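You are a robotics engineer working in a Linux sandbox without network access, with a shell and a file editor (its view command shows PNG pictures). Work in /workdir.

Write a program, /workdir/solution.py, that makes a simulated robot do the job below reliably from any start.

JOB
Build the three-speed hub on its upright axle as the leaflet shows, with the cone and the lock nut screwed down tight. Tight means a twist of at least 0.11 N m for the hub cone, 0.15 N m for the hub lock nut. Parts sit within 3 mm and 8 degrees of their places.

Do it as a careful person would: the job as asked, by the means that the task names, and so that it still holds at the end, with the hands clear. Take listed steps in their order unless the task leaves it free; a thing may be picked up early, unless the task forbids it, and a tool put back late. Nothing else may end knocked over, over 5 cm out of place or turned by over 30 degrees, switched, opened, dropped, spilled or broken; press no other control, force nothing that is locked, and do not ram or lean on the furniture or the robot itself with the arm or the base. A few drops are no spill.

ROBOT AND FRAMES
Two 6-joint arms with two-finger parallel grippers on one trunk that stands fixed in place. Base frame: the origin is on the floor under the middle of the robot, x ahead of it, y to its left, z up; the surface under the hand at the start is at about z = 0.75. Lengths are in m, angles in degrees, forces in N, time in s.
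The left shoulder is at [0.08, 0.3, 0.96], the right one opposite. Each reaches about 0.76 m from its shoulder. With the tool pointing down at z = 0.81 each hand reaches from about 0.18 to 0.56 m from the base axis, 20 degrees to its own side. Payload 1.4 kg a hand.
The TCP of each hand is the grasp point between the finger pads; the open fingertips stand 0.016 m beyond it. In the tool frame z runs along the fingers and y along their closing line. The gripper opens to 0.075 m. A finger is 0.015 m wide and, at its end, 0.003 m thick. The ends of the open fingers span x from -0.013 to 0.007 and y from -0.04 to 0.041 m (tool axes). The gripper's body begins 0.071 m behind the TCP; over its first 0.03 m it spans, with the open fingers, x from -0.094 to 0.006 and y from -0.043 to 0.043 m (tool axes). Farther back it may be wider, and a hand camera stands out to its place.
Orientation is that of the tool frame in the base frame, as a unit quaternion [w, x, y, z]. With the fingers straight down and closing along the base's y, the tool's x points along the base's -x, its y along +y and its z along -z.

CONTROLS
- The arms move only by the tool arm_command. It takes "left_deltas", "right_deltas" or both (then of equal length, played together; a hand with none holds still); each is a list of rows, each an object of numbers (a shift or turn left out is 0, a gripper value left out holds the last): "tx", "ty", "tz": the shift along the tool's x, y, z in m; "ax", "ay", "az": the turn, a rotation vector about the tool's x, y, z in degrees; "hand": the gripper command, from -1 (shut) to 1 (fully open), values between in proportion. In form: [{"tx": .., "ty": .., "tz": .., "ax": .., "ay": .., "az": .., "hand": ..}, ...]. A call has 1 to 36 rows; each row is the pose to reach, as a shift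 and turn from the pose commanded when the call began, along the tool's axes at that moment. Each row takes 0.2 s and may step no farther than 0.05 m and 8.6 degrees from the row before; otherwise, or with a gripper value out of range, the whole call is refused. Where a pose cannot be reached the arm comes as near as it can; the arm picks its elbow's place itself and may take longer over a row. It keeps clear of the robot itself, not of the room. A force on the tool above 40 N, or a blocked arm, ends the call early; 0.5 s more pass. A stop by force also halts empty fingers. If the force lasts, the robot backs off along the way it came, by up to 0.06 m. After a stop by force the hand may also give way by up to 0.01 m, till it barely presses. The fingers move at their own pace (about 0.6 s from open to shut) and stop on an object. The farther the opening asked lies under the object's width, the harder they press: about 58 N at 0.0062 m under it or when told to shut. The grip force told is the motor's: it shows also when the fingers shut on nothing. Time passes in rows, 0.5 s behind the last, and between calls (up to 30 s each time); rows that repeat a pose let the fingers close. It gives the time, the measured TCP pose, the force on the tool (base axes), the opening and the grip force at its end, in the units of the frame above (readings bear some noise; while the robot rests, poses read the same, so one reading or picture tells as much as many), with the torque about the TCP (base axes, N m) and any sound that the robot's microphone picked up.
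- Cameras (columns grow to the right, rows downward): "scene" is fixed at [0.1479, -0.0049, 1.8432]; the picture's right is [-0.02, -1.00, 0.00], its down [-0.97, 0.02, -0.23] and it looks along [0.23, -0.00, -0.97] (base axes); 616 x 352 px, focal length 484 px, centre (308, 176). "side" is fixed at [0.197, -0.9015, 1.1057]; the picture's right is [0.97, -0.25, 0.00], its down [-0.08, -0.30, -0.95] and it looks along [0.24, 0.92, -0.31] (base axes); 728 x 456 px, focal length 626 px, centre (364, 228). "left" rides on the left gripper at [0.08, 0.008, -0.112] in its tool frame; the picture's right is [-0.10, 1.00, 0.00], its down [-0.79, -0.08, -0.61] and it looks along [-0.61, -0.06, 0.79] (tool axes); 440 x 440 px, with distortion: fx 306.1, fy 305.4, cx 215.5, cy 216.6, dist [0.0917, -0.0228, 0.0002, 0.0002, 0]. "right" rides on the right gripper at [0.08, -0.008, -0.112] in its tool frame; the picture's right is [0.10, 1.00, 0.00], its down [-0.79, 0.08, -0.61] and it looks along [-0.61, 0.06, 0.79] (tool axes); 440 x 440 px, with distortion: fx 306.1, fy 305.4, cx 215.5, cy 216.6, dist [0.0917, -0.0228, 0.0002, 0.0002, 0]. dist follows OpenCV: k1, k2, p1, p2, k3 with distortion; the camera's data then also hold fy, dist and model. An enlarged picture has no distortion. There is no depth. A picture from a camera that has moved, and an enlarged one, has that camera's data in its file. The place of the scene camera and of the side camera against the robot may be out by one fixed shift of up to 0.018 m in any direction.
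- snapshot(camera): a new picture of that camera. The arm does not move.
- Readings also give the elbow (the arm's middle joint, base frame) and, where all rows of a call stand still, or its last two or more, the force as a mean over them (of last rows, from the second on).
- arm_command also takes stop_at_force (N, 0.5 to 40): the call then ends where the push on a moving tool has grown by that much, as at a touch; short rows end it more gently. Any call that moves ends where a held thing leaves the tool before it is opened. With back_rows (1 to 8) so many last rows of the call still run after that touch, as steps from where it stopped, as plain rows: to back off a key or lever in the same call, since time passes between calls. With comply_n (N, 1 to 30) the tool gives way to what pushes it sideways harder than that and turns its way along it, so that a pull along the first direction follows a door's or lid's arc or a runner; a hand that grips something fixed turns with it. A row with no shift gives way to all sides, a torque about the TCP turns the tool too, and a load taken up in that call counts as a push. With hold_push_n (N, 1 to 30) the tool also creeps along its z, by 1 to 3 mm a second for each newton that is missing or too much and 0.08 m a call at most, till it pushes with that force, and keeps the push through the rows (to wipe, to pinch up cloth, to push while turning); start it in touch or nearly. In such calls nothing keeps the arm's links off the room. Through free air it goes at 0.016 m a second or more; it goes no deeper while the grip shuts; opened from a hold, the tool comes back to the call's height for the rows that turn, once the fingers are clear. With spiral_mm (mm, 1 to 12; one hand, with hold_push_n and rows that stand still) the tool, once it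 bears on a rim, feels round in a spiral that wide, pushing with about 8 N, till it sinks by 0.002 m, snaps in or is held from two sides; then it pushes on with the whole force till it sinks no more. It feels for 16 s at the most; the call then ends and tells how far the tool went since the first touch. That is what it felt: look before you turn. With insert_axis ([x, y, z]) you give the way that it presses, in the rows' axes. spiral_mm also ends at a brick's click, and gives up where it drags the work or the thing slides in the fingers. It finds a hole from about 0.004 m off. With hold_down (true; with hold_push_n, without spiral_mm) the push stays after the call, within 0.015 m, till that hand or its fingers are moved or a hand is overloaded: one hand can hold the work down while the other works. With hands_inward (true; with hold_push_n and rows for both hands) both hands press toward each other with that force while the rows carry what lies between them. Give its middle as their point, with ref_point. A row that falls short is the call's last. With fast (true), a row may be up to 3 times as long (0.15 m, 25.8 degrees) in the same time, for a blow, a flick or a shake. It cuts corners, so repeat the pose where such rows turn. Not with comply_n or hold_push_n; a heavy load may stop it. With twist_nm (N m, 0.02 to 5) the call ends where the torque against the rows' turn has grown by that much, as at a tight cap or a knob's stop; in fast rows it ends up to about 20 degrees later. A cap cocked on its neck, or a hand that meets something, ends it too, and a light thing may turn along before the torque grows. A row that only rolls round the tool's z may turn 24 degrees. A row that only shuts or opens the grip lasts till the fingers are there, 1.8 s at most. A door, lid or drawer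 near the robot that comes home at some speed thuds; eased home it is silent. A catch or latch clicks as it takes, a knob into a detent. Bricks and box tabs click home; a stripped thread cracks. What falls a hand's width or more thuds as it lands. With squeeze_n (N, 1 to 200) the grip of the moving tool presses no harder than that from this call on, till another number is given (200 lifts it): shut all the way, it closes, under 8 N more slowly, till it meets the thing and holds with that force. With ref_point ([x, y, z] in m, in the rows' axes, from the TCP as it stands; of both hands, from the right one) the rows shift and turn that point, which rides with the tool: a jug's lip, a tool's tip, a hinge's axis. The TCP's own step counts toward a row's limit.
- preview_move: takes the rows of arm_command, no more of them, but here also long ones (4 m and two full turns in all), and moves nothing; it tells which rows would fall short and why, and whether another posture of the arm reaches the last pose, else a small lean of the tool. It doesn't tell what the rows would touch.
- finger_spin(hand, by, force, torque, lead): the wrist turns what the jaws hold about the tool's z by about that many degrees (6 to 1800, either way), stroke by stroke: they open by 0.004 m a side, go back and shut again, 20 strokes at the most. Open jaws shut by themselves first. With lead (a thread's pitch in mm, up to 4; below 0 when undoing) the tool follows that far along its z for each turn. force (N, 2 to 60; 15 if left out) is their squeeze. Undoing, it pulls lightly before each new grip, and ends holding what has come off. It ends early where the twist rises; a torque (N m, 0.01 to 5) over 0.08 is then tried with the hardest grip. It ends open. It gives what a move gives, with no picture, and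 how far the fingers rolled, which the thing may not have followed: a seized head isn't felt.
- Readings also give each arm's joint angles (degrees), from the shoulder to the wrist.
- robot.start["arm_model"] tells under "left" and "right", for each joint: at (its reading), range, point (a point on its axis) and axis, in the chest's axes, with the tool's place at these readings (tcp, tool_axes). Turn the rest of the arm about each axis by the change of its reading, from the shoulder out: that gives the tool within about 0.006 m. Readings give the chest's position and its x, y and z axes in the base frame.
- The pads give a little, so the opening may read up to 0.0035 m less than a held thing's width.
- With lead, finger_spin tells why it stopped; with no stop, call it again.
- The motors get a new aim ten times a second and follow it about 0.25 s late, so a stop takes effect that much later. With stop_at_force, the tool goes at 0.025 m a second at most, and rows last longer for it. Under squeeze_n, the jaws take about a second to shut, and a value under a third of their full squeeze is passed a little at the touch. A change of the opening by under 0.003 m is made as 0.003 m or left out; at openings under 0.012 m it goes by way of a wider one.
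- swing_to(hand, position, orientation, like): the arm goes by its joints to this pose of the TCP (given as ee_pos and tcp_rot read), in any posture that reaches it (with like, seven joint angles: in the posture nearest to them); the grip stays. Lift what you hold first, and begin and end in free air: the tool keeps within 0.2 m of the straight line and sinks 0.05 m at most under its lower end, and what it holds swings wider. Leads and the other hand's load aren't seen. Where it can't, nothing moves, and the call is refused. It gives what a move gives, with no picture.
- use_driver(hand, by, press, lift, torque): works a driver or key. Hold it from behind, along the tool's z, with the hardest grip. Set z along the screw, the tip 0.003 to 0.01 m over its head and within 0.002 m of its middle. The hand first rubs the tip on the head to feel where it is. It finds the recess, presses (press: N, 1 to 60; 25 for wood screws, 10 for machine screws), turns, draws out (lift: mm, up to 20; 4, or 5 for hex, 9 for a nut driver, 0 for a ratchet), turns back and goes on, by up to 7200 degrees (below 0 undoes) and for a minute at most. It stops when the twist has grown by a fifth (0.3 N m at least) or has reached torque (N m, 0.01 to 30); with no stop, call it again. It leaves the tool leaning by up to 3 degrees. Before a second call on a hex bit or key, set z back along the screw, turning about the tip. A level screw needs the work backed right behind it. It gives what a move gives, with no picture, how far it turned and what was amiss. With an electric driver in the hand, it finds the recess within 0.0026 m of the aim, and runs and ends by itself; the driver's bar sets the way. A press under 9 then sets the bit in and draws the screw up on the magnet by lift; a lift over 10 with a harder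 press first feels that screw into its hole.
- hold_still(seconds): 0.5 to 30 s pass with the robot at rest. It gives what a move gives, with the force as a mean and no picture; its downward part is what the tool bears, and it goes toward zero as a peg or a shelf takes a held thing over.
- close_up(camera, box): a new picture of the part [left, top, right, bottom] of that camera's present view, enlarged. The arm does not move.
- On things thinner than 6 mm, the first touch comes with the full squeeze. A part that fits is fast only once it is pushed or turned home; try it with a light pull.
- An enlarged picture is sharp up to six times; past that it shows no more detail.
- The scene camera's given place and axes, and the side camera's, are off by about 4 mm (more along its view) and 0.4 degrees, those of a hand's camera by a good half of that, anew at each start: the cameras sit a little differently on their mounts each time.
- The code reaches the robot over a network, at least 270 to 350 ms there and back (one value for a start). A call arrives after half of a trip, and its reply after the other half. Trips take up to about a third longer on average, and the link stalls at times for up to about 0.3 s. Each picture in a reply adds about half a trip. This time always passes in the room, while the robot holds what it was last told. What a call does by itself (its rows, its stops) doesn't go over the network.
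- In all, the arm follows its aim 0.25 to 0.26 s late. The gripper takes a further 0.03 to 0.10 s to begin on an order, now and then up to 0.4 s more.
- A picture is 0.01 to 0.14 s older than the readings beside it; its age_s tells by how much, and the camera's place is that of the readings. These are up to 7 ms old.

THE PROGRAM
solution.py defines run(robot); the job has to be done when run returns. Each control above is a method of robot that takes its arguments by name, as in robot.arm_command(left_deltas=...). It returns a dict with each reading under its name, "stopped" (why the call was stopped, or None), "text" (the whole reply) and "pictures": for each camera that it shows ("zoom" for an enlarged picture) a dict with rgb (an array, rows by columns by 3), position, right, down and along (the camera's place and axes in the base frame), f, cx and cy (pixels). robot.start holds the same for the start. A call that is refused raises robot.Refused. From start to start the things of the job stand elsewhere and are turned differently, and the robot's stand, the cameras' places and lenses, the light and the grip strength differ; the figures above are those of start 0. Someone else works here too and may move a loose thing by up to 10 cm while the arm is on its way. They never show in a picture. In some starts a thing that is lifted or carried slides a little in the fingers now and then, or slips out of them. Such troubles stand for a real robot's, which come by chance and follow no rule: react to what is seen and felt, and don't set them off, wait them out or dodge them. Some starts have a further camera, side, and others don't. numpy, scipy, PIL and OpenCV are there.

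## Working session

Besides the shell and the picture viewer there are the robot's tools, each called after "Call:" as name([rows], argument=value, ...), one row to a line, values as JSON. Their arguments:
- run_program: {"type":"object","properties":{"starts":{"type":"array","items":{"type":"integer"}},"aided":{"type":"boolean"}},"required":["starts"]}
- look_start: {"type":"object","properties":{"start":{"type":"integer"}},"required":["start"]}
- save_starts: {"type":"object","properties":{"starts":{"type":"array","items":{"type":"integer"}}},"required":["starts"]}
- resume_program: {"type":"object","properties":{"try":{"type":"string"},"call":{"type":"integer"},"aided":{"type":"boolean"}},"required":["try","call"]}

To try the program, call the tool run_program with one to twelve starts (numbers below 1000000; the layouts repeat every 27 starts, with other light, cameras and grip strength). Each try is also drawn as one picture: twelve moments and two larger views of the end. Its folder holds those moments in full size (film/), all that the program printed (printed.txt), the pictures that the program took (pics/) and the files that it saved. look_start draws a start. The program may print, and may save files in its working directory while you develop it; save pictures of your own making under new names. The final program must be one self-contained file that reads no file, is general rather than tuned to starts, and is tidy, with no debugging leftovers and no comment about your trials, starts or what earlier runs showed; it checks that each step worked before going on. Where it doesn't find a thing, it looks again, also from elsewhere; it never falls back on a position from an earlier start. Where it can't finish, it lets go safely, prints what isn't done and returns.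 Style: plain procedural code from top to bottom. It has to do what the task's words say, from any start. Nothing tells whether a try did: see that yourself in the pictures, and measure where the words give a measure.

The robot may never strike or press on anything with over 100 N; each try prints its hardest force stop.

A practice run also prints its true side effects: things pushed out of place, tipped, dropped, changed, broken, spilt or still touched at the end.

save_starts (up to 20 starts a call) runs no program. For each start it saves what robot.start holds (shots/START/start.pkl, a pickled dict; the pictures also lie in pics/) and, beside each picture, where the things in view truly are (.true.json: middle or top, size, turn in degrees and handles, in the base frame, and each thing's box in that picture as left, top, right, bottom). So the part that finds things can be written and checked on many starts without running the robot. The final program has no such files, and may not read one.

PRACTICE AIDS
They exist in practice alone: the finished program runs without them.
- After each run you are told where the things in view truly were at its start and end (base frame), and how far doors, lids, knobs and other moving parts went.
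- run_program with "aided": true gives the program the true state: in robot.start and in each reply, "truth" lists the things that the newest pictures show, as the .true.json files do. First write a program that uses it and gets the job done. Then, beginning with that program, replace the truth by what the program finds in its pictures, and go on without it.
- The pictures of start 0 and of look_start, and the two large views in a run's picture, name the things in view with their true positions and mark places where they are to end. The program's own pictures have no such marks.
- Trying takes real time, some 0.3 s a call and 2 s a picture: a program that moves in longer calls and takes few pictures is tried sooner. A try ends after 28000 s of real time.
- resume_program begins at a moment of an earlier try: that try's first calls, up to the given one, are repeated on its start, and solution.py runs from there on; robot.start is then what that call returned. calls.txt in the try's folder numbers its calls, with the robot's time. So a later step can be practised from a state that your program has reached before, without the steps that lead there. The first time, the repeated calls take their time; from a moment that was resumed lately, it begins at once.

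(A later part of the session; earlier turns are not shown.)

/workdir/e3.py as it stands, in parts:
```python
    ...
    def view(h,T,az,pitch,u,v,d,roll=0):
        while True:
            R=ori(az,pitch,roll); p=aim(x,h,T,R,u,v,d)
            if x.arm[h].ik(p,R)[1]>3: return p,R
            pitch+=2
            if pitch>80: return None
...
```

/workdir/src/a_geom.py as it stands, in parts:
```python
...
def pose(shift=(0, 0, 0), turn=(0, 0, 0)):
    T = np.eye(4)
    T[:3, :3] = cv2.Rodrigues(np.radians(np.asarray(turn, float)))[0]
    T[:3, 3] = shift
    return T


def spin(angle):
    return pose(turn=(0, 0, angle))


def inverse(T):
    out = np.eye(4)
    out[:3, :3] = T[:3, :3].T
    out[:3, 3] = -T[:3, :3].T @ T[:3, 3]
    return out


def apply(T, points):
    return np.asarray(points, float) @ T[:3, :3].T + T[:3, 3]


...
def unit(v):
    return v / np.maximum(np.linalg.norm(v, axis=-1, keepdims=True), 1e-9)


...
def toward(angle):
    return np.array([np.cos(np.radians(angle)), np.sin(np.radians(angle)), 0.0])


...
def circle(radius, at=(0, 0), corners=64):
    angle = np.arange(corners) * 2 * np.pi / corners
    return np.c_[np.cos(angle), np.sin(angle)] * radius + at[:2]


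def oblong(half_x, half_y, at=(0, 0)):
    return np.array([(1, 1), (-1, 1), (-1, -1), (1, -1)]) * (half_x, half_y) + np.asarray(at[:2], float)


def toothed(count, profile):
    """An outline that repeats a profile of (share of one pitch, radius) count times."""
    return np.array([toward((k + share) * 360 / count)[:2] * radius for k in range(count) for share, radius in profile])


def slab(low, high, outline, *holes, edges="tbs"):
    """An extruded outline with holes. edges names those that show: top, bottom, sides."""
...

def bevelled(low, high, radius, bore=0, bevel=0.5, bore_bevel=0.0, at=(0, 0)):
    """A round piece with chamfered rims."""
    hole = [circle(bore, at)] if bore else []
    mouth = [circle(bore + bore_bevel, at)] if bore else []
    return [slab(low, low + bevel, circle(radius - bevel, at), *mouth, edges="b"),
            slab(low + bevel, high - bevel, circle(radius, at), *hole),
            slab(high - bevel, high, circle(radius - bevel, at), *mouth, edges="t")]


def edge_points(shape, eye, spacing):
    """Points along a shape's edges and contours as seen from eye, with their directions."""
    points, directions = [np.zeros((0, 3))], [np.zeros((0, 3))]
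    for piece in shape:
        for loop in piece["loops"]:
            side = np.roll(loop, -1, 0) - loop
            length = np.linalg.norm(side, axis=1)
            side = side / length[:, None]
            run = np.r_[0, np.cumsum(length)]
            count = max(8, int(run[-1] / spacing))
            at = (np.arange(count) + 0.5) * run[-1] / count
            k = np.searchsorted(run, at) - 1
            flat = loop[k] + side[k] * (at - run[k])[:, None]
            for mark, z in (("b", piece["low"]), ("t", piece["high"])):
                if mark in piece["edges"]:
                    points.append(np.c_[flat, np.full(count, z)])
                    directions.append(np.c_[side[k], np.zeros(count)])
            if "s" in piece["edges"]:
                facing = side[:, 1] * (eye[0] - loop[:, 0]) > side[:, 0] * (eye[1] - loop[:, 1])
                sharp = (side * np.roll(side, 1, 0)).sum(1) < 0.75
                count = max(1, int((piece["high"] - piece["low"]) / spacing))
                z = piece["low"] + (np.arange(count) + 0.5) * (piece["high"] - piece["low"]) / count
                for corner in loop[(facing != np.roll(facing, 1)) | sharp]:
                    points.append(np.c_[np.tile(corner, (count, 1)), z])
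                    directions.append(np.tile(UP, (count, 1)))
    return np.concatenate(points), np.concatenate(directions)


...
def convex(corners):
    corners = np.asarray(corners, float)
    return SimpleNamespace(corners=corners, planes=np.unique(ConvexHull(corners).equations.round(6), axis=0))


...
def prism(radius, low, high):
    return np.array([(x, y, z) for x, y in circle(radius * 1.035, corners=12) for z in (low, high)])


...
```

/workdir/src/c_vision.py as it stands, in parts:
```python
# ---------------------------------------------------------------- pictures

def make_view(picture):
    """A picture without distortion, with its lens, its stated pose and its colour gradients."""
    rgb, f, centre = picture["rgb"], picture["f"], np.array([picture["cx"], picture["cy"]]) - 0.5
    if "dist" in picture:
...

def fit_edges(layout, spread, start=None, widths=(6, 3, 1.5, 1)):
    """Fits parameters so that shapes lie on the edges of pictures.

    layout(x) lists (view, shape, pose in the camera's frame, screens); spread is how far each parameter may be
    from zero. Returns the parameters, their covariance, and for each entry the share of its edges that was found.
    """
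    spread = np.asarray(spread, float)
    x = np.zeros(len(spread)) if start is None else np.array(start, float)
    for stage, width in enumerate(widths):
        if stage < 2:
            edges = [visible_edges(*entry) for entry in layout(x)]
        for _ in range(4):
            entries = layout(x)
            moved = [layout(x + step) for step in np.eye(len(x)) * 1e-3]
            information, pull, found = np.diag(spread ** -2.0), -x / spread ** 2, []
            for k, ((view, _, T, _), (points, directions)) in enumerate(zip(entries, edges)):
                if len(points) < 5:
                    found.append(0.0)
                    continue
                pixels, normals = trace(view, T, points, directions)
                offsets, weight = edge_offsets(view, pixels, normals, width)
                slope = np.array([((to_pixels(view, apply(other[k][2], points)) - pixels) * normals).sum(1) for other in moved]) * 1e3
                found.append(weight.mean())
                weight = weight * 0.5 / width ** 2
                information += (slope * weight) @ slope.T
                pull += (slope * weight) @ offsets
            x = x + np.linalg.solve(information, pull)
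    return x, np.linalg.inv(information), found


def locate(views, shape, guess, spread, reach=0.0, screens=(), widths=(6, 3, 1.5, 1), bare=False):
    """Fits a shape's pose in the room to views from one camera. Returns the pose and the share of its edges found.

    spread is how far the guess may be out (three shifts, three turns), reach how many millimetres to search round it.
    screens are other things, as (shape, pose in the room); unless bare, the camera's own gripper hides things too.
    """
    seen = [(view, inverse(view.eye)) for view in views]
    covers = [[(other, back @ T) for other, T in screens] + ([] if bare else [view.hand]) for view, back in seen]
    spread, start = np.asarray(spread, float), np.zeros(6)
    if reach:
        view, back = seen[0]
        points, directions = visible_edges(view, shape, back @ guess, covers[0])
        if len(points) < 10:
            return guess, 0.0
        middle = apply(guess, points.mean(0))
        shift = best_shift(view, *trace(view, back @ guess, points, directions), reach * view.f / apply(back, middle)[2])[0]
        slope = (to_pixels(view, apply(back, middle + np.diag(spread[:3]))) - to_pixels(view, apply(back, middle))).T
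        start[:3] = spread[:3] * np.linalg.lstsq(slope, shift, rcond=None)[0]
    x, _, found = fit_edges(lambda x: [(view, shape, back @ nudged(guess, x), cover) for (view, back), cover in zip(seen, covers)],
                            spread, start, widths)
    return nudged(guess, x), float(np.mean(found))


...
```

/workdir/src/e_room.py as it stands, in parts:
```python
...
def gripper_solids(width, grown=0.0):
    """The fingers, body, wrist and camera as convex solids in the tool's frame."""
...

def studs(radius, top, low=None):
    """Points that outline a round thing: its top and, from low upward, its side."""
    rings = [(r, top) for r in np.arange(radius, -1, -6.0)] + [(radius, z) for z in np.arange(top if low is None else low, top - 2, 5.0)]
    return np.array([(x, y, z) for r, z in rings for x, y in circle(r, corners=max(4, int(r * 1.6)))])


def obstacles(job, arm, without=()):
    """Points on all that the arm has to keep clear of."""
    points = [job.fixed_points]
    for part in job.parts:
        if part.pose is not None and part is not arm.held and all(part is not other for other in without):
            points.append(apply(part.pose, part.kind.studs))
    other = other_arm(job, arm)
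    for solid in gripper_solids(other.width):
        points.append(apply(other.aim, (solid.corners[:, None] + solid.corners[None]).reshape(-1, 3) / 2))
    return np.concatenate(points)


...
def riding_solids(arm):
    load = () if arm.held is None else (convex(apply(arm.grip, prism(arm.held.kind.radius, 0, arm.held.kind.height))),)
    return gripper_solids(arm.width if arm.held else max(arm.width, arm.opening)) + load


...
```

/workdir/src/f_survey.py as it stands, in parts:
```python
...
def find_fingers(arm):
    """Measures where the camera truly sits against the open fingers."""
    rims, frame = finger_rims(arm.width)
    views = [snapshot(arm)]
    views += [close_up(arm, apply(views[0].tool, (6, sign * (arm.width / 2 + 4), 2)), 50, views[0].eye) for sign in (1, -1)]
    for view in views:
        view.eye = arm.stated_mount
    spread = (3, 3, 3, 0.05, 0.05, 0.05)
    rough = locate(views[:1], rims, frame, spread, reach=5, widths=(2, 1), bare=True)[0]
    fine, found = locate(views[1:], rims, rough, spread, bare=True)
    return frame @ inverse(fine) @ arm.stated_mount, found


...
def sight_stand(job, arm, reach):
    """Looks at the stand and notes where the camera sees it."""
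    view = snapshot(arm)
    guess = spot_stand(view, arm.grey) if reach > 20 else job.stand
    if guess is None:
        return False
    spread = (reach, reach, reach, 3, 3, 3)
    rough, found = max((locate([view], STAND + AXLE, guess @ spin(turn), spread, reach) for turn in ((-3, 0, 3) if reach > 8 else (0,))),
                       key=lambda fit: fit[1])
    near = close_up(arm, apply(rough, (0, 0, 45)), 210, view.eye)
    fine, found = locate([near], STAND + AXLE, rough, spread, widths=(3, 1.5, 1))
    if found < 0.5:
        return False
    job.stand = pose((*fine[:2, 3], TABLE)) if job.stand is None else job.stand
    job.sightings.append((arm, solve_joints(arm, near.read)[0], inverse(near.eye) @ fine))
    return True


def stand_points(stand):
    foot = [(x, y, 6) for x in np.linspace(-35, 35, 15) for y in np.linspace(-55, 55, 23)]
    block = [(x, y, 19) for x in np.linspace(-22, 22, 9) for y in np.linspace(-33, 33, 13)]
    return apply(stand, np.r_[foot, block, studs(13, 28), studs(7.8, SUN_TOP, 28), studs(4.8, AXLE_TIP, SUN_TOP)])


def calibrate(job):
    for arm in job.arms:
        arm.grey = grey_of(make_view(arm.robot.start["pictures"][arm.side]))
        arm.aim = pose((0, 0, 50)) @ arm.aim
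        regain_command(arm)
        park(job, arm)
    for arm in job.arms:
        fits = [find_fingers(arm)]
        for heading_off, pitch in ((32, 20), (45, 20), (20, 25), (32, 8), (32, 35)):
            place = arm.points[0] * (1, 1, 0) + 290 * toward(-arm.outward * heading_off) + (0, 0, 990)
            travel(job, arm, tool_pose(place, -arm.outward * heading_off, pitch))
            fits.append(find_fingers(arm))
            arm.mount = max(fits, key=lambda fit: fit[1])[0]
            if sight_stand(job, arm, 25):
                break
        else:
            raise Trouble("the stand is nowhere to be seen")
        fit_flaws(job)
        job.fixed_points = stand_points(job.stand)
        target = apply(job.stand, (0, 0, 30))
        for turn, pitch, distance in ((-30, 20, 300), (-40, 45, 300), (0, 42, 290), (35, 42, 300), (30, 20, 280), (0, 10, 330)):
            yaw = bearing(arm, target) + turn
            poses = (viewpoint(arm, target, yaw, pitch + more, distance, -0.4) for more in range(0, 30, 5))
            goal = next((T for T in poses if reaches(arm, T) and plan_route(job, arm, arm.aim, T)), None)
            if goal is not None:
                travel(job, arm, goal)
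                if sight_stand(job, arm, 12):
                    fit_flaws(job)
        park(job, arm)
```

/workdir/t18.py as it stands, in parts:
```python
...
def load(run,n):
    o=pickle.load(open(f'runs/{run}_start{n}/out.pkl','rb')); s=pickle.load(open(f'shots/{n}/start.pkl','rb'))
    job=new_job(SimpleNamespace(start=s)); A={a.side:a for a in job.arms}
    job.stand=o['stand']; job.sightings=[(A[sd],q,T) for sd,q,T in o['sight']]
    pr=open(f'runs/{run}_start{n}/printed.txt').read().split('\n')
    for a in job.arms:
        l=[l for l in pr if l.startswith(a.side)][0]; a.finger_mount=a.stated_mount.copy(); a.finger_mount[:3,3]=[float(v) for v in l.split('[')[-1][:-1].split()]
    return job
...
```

View /workdir/tmp/a.png

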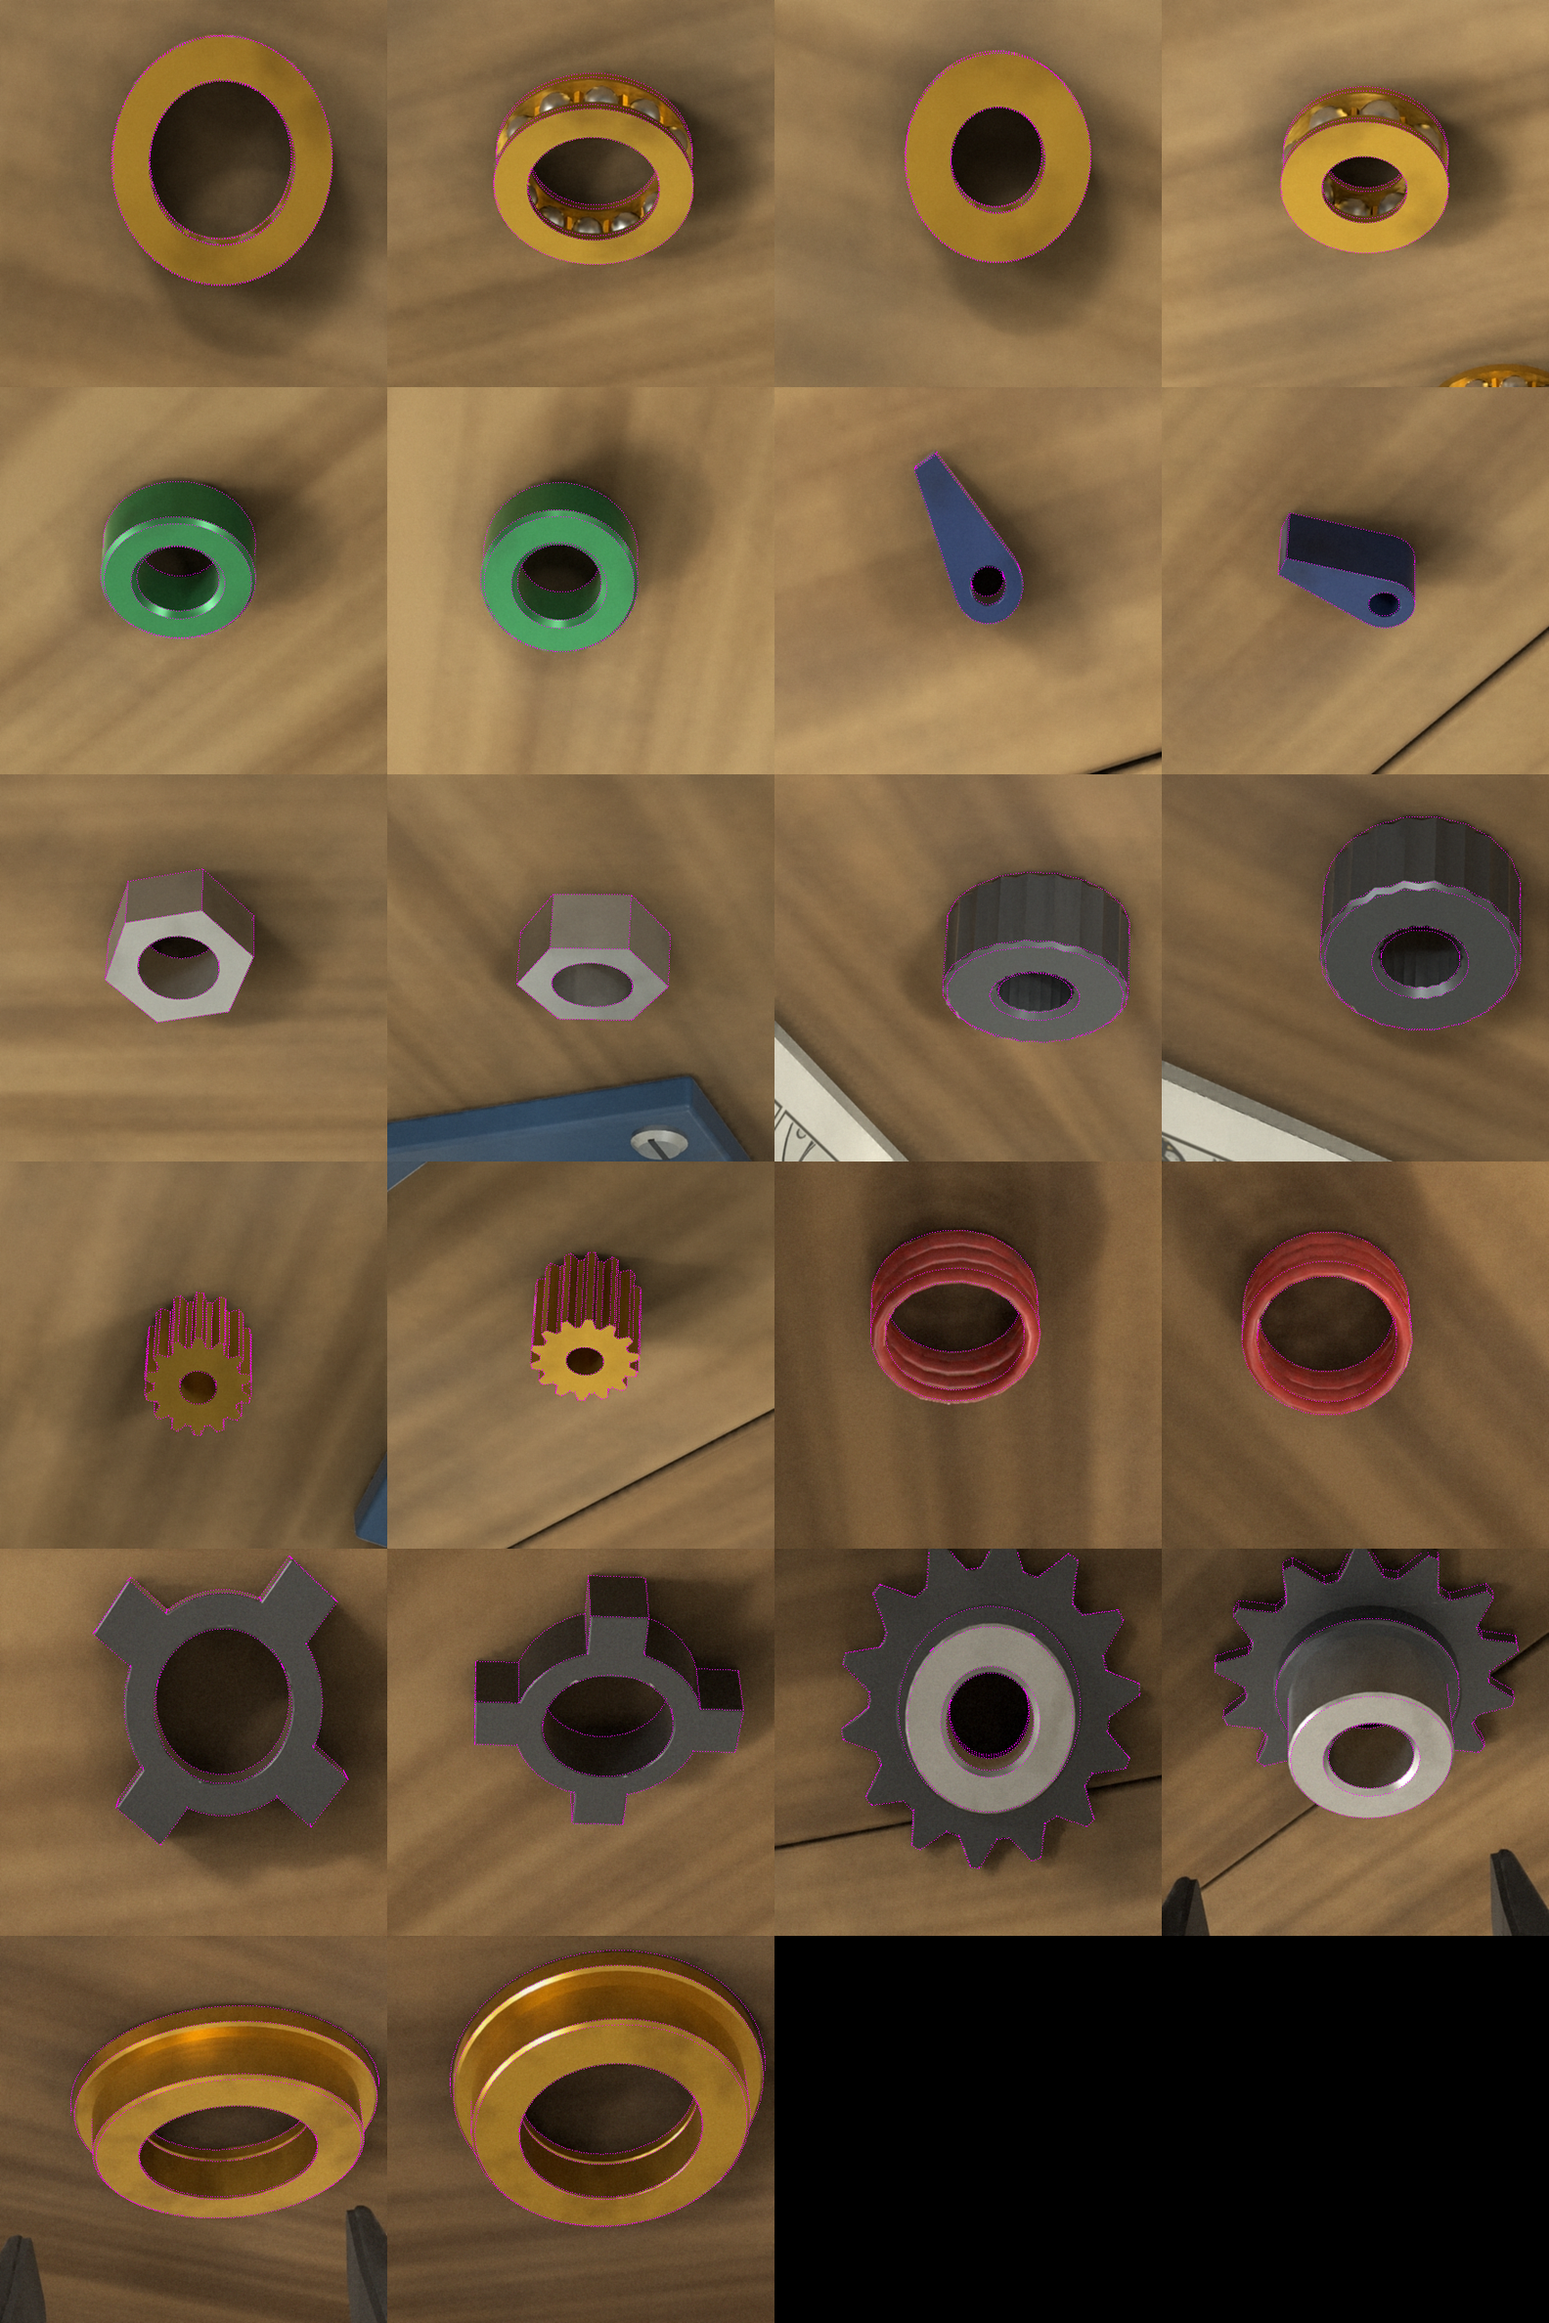

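```bash
cd /workdir && cat > src/b_parts.py <<'E'
# ---------------------------------------------------------------- the stand and the parts (origin: middle of the underside)

AXLE_TIP = 160.9
SUN_TOP = 92.3
LEAD = 1.5
STAND = ([slab(0, 4.8, oblong(35, 55))]
         + [slab(4.8, 6.05, circle(4.4, (27 * a, 47 * b))) for a in (1, -1) for b in (1, -1)]
         + [slab(4.8, 18.4, oblong(21.9, 25.9), edges="t"), slab(18.4, 25.2, 9, edges=""), slab(25.2, 27.8, 12.9)])
AXLE = [slab(27.8, 79.5, 7.75, edges="ts"), slab(79.5, SUN_TOP, 7.4, edges=""), slab(SUN_TOP, 94.9, 4.72, edges=""),
        slab(94.9, 127.2, 4.72), slab(127.2, AXLE_TIP - 1, 4.75, edges="s"), slab(AXLE_TIP - 1, AXLE_TIP, 3.8, edges="t")]
FINGER_RIM = np.array([(0, 13.8), (1, 14.2), (1.8, 14.9), (2.5, 14.2), (2.9, 13), (7.2, -12), (15, -31)])
PLANET_PINS = [spin(angle) @ pose((14.25, 0, 8)) for angle in (-30, 90, 210)]
PAWL_PINS = [spin(angle) @ pose((15.5, 0, 8), (0, 0, 90)) for angle in (0, 180)]


def finger_rims(width):
    """The outer rims of the two fingers as the hand's camera sees them, and their pose in the tool's frame."""
    line = np.r_[FINGER_RIM, FINGER_RIM[-2:0:-1]] + (width / 2, 0)
    return [slab(5.9, 6, line * (sign, 1), edges="t") for sign in (1, -1)], pose(turn=np.full(3, 120 / 3 ** 0.5))


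def ball_cage(radius, bore):
    return [slab(0, 0.8, radius, bore), slab(0.8, 6.1, radius - 1, bore + 1, edges=""), slab(6.1, 6.9, radius, bore)]


def pins(places, radius, top):
    return [piece for T in places for piece in (slab(8, top - 0.8, circle(radius, T[:2, 3], 24)),
                                                slab(top - 0.8, top, circle(radius - 0.8, T[:2, 3], 24), edges="t"))]


def make_kind(name, colour, shape, period, width, band, grips=None, middle=0.0, flips=False):
    """A kind of part. It looks the same every period degrees (0: round) and, if it flips, upside down.

    The fingers take it by its width, in a band of heights round the point (middle, 0); grips lists the headings
    that the hand may have against it.
    """
    points = studs(shape)
    return SimpleNamespace(name=name, colour=colour, shape=shape, period=period, width=width, band=band, flips=flips,
                           grips=range(0, 360, 10) if grips is None else grips, middle=middle, studs=points,
                           radius=np.linalg.norm(points[:, :2] - (middle, 0), axis=1).max(), height=points[:, 2].max())


PAWL_OUTLINE = [4.03 * toward(angle)[:2] for angle in np.linspace(80, 280, 25)] + [(14.45, -1.42), (14.45, 1.42)]
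CLUTCH_OUTLINE = [apply(spin(angle), corner)[:2] for angle in range(0, 360, 90)
                  for corner in [(17, -3.5, 0), (17, 3.5, 0)] + [12 * toward(a) for a in np.linspace(17, 73, 10)]]

LARGE_CAGE = make_kind("large ball cage", "brass", ball_cage(12.87, 8.47), 0, 25.7, (1, 7), flips=True)
DRIVER = make_kind("sprocket driver", "grey", [
    slab(0, 2.5, toothed(14, [(-0.37, 25.1), (-0.07, 31.2), (0.07, 31.2), (0.37, 25.1)]), 8.27), slab(2.5, 6.05, 18.65, 8.27, edges="ts"),
    slab(6.05, 23.7, 16.24, 8.27, edges="s"), slab(23.7, 24.8, 15.65, 9.4, edges="t")], 360 / 14, 32.5, (15, 25))
BALL_RING = make_kind("brass ball ring", "brass", [
    slab(0.6, 2.6, 28, 16.4, edges="bs"), slab(2.6, 3.2, 27.4, 16.5, edges="t"), slab(3.2, 11.2, 24.8, 16.35, edges="ts"),
    slab(11.2, 11.8, 24.2, 16.35, edges="t")], 0, 49.6, (4.5, 12))
SPRING = make_kind("red spring", "red", [slab(0.6, 8, 10.8, 8.85)], 0, 22, (1, 8.5), flips=True)
CLUTCH = make_kind("sliding clutch", "grey", [slab(0, 7.8, CLUTCH_OUTLINE, 8.34)], 90, 34, (1, 8), range(0, 360, 90), flips=True)
CARRIER = make_kind("planet carrier", "grey", [slab(0.6, 7.4, 20.5, 8.27), slab(7.4, 8, 19.9, 9.2, edges="t")]
                    + pins(PLANET_PINS, 2.2, 27.1), 120, 41, (1, 8))
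PLANET = make_kind("planet gear", "brass", [slab(0, 12, toothed(14, [(-0.36, 5.83), (-0.14, 7.08), (0.14, 7.08), (0.36, 5.83)]), 2.37)],
                   360 / 14, 13, (4, 12), flips=True)
GEAR_RING = make_kind("gear ring", "grey", [slab(0, 41.9, 24.4, 22, edges="bs"), slab(30, 42.3, 22, 20.3, edges=""),
                                            slab(41.9, 42.4, 23.9, 22, edges="t")], 0, 48.8, (30, 42))
PLATE = make_kind("pawl plate", "grey", [slab(0, 7.9, 20.5, 8.2, *[circle(2.42, T[:2, 3], 24) for T in PLANET_PINS]),
                                         slab(7.9, 15.6, 10.6, 8.2, edges="ts"), slab(15.6, 16, 10.2, 8.6, edges="t")]
                  + pins(PAWL_PINS, 1.82, 17), 360, 41, (1.5, 8))
PAWL = make_kind("blue pawl", "blue", [slab(0, 8.85, PAWL_OUTLINE, 2)], 360, 18.5, (3, 9), (90, 270), 5.2, flips=True)
SHELL = make_kind("hub shell", "grey", [
    slab(0, 4.3, 27.8, edges="bs"), slab(4.3, 6.55, 36), slab(6.55, 62.3, 27.8, edges="s"), slab(62.3, 64.6, 36),
    slab(64.6, 72.7, 27.9, edges="ts"), slab(72.7, 79.8, 19.05, 5.36, edges="ts"), slab(79.8, 83.2, 19.05, 11.46, edges="s"),
    slab(83.2, 84, 18.25, 12.26, edges="t")], 0, 38.1, (74.5, 84))
SMALL_CAGE = make_kind("small ball cage", "brass", ball_cage(10.88, 5.48), 0, 21.8, (1, 7), flips=True)
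CONE = make_kind("hub cone", "grey", [slab(0, 10.2, 12.2, 4.85), slab(10.2, 10.8, 11.6, 5.95, edges="t")], 0, 24.5, (3, 11), flips=True)
SPACER = make_kind("green spacer", "green", [slab(0.5, 7.4, 10.03, 5.3), slab(7.4, 8.05, 9.5, 6.05, edges="t")], 0, 20, (1, 8), flips=True)
NUT = make_kind("lock nut", "grey", [slab(0, 8, circle(9.86, corners=6), 5.22)], 60, 17, (1.5, 8), range(0, 360, 60), flips=True)
ORDER = [LARGE_CAGE, DRIVER, BALL_RING, SPRING, CLUTCH, CARRIER, PLANET, PLANET, PLANET, GEAR_RING, PLATE, PAWL, PAWL,
         SHELL, SMALL_CAGE, CONE, SPACER, NUT]
E
python - <<'E'
p='/workdir/src/a_geom.py'; s=open(p).read()
a=s.index("def bevelled"); b=s.index("def edge_points")
s=s[:a]+'''def along_loop(loop, spacing):
    """Evenly spaced points on a closed outline, with their directions."""
    side = np.roll(loop, -1, 0) - loop
    run = np.r_[0, np.cumsum(np.linalg.norm(side, axis=1))]
    count = max(8, int(run[-1] / spacing))
    at = (np.arange(count) + 0.5) * run[-1] / count
    k = np.searchsorted(run, at) - 1
    return loop[k] + unit(side[k]) * (at - run[k])[:, None], unit(side[k])


def studs(shape):
    """Points on a shape's outside, to keep clear of."""
    return np.array([(x, y, z) for piece in shape for x, y in along_loop(piece["loops"][0], 3)[0]
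                     for z in np.linspace(piece["high"], piece["low"], 1 + int(np.ceil((piece["high"] - piece["low"] - 1.2) / 5)))])


'''+s[b:]
old=s[s.index("            side = np.roll(loop, -1, 0) - loop\n            length"):s.index("            for mark, z in")]
s=s.replace(old,"            flat, ahead = along_loop(loop, spacing)\n            side = unit(np.roll(loop, -1, 0) - loop)\n")
s=s.replace("np.c_[flat, np.full(count, z)]","np.c_[flat, np.full(len(flat), z)]").replace("np.c_[side[k], np.zeros(count)]","np.c_[ahead, np.zeros(len(flat))]")
open(p,'w').write(s)
p='/workdir/src/e_room.py'; s=open(p).read()
a=s.index("def studs"); b=s.index("def obstacles"); s=s[:a]+s[b:]
s=s.replace("(convex(apply(arm.grip, prism(arm.held.kind.radius, 0, arm.held.kind.height))),)","(convex(apply(arm.grip, prism(arm.held.kind.radius, 0, arm.held.kind.height) + (arm.held.kind.middle, 0, 0))),)")
open(p,'w').write(s)
p='/workdir/src/f_survey.py'; s=open(p).read()
a=s.index("def stand_points"); b=s.index("def calibrate"); s=s[:a]+s[b:]
s=s.replace("stand_points(job.stand)","apply(job.stand, studs(STAND + AXLE))")
s=s.replace("reach=5, widths=(2, 1), bare=True","reach=5, widths=(1, 0.5), bare=True").replace("rough, spread, bare=True)","rough, spread, widths=(0.7, 0.35, 0.17, 0.1), bare=True)")
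s=s.replace("guess @ spin(turn), spread, reach)","guess @ spin(turn), spread, reach, widths=(6, 3, 1.5, 1))").replace("widths=(3, 1.5, 1))\n    if found < 0.5","widths=(1.5, 0.7, 0.4))\n    if found < 0.5")
open(p,'w').write(s)
p='/workdir/src/c_vision.py'; s=open(p).read()
s=s.replace("def fit_edges(layout, spread, start=None, widths=(6, 3, 1.5, 1)):","def fit_edges(layout, spread, start=None, widths=NARROWING):")
s=s.replace("screens=(), widths=(6, 3, 1.5, 1), bare","screens=(), widths=NARROWING, bare")
s=s.replace("from zero. Returns","from zero; widths are the millimetres within which edges count, stage by stage.\n    Returns")
s=s.replace("for stage, width in enumerate(widths):","for stage, window in enumerate(widths):")
s=s.replace("                offsets, weight = edge_offsets","                width = max(1.0, window * view.f / apply(T, points.mean(0))[2])\n                offsets, weight = edge_offsets")
s=s.replace("# ---------------------------------------------------------------- pictures\n","# ---------------------------------------------------------------- pictures\n\nNARROWING = (1.0, 0.5, 0.25, 0.12)\n\n")
open(p,'w').write(s)
E
cat > t25.py <<'E'
from dev import *
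o=pickle.load(open('runs/012_start0/out.pkl','rb'))
exec(open('zdev.py').read())
for name,K in NAMES.items():
    r=[]
    for n,P,v in o['views']:
        if n!=name: continue
        v=fat(v); P=pose((-2.3,3.2,0))@P
        yaws=np.arange(0,K.period,min(K.period/4,8)) if K.period else [0]
        c=[locate([v],K.shape,P@spin(y),(5,5,1.5,.3,.3,4),reach=9,widths=(.6,)) for y in yaws]
        c=[locate([v],K.shape,T,(3,3,3,.3,.3,4)) for T,_ in sorted(c,key=lambda c:-c[1])[:3]]
        T,f=max(c,key=lambda c:c[1]); r.append(np.r_[T[:3,3]-P[:3,3],f])
    print(K.name,len(K.studs),*np.round(r[:4],1))
E
cat >> zdev.py <<'E'
NAMES={'large hub ball cage':LARGE_CAGE,'sprocket driver':DRIVER,'brass ball ring':BALL_RING,'red clutch spring':SPRING,'sliding clutch':CLUTCH,'planet carrier':CARRIER,'planet gear':PLANET,'toothed gear ring':GEAR_RING,'pawl plate':PLATE,'blue pawl':PAWL,'hub shell':SHELL,'small hub ball cage':SMALL_CAGE,'hub cone':CONE,'green axle spacer':SPACER,'hub lock nut':NUT}
def fat(d):
    S=d['stated']; v=make_view(dict(rgb=d['rgb'],f=d['f'],cx=d['centre'][0]+.5,cy=d['centre'][1]+.5,right=S[:3,0],down=S[:3,1],along=S[:3,2],position=S[:3,3]/1000))
    v.eye=d['eye']; v.tool=d['tool']; v.hand=(gripper_solids(d['width'],0.8),inverse(d['mount'])); v.side=d['side']; v.arm=SimpleNamespace(width=d['width'],mount=d['mount'],side=d['side']); return v
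E
time python t25.py
```

```text
large ball cage 100 [-1.7 -0.4 -0.2  0.8] [-0.1 -0.2 -0.2  0.7] [ 0.4 -0.1 -0.2  0.6]
sprocket driver 453 [-1.2  2.2  0.2  0.6] [ 1.2  1.5 -0.2  0.6] [ 1.4  1.4 -0.8  0.6]
brass ball ring 376 [-1.4  2.1  1.   0.6] [-0.6  2.3  0.3  0.7] [-2.1  2.9  1.2  0.6]
red spring 66 [ 1.   0.4 -0.4  0.7] [ 1.3  0.2 -0.2  0.8] [ 0.3 -0.2  0.7  0.8]
sliding clutch 117 [-1.3  0.6  0.   0.7] [ 1.4  2.1 -0.4  0.8] [1.4 2.  0.  0.7]
planet carrier 311 [-1.3 -0.8  0.4  0.7] [1.  0.4 0.8 0.7] [-0.8  0.6  0.1  0.7] [1.7 0.7 0.2 0.7]
planet gear 80 [ 2.2 -0.6 -1.2  0.7] [-0.3  0.2 -0.9  0.7] [ 2.3 -0.2 -1.   0.7] [-0.1  1.4  0.5  0.7]
gear ring 744 [-1.6  0.9  0.6  0.7] [-0.5  1.6  0.3  0.7] [ 1.5  0.5 -0.7  0.7] [ 0.6  1.9 -0.5  0.7]
pawl plate 277 [ 0.2 -0.9 -0.4  0.7] [ 0.6  0.  -0.1  0.7] [-0.3  0.1 -0.2  0.7] [-1.1  0.7 -0.2  0.7]
blue pawl 42 [ 2.9 -0.6 -0.3  0.8] [ 4.7 -0.3  0.2  0.9] [ 4.1 -0.4 -0.2  0.9] [ 1.6  5.8 -1.   0.8]
hub shell 1519 [-0.1  0.2  0.6  0.7] [ 0.4 -1.1  0.6  0.7] [0.4 0.8 0.5 0.7] [ 1.1 -1.8  0.1  0.7]
small ball cage 84 [-2.1 -1.1 -0.3  0.8] [-0.6 -0.7 -0.2  0.7] [ 0.8 -0.3  0.   0.6]
hub cone 99 [-6.4 -1.3 -0.   0.5] [-7.3  0.5 -0.3  0.5] [-8.3 -0.9  0.4  0.5]
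green spacer 79 [-1.4 -2.1  0.2  0.8] [-1.1 -0.9  0.1  0.8] [ 0.4 -0.9 -0.3  0.8]
lock nut 57 [-1.  -4.7  0.1  0.9] [ 0.3 -5.1  0.4  0.9] [-1.2 -3.8  0.1  0.8]
real	0m35.543s
user	0m33.715s
sys	0m4.245s
```

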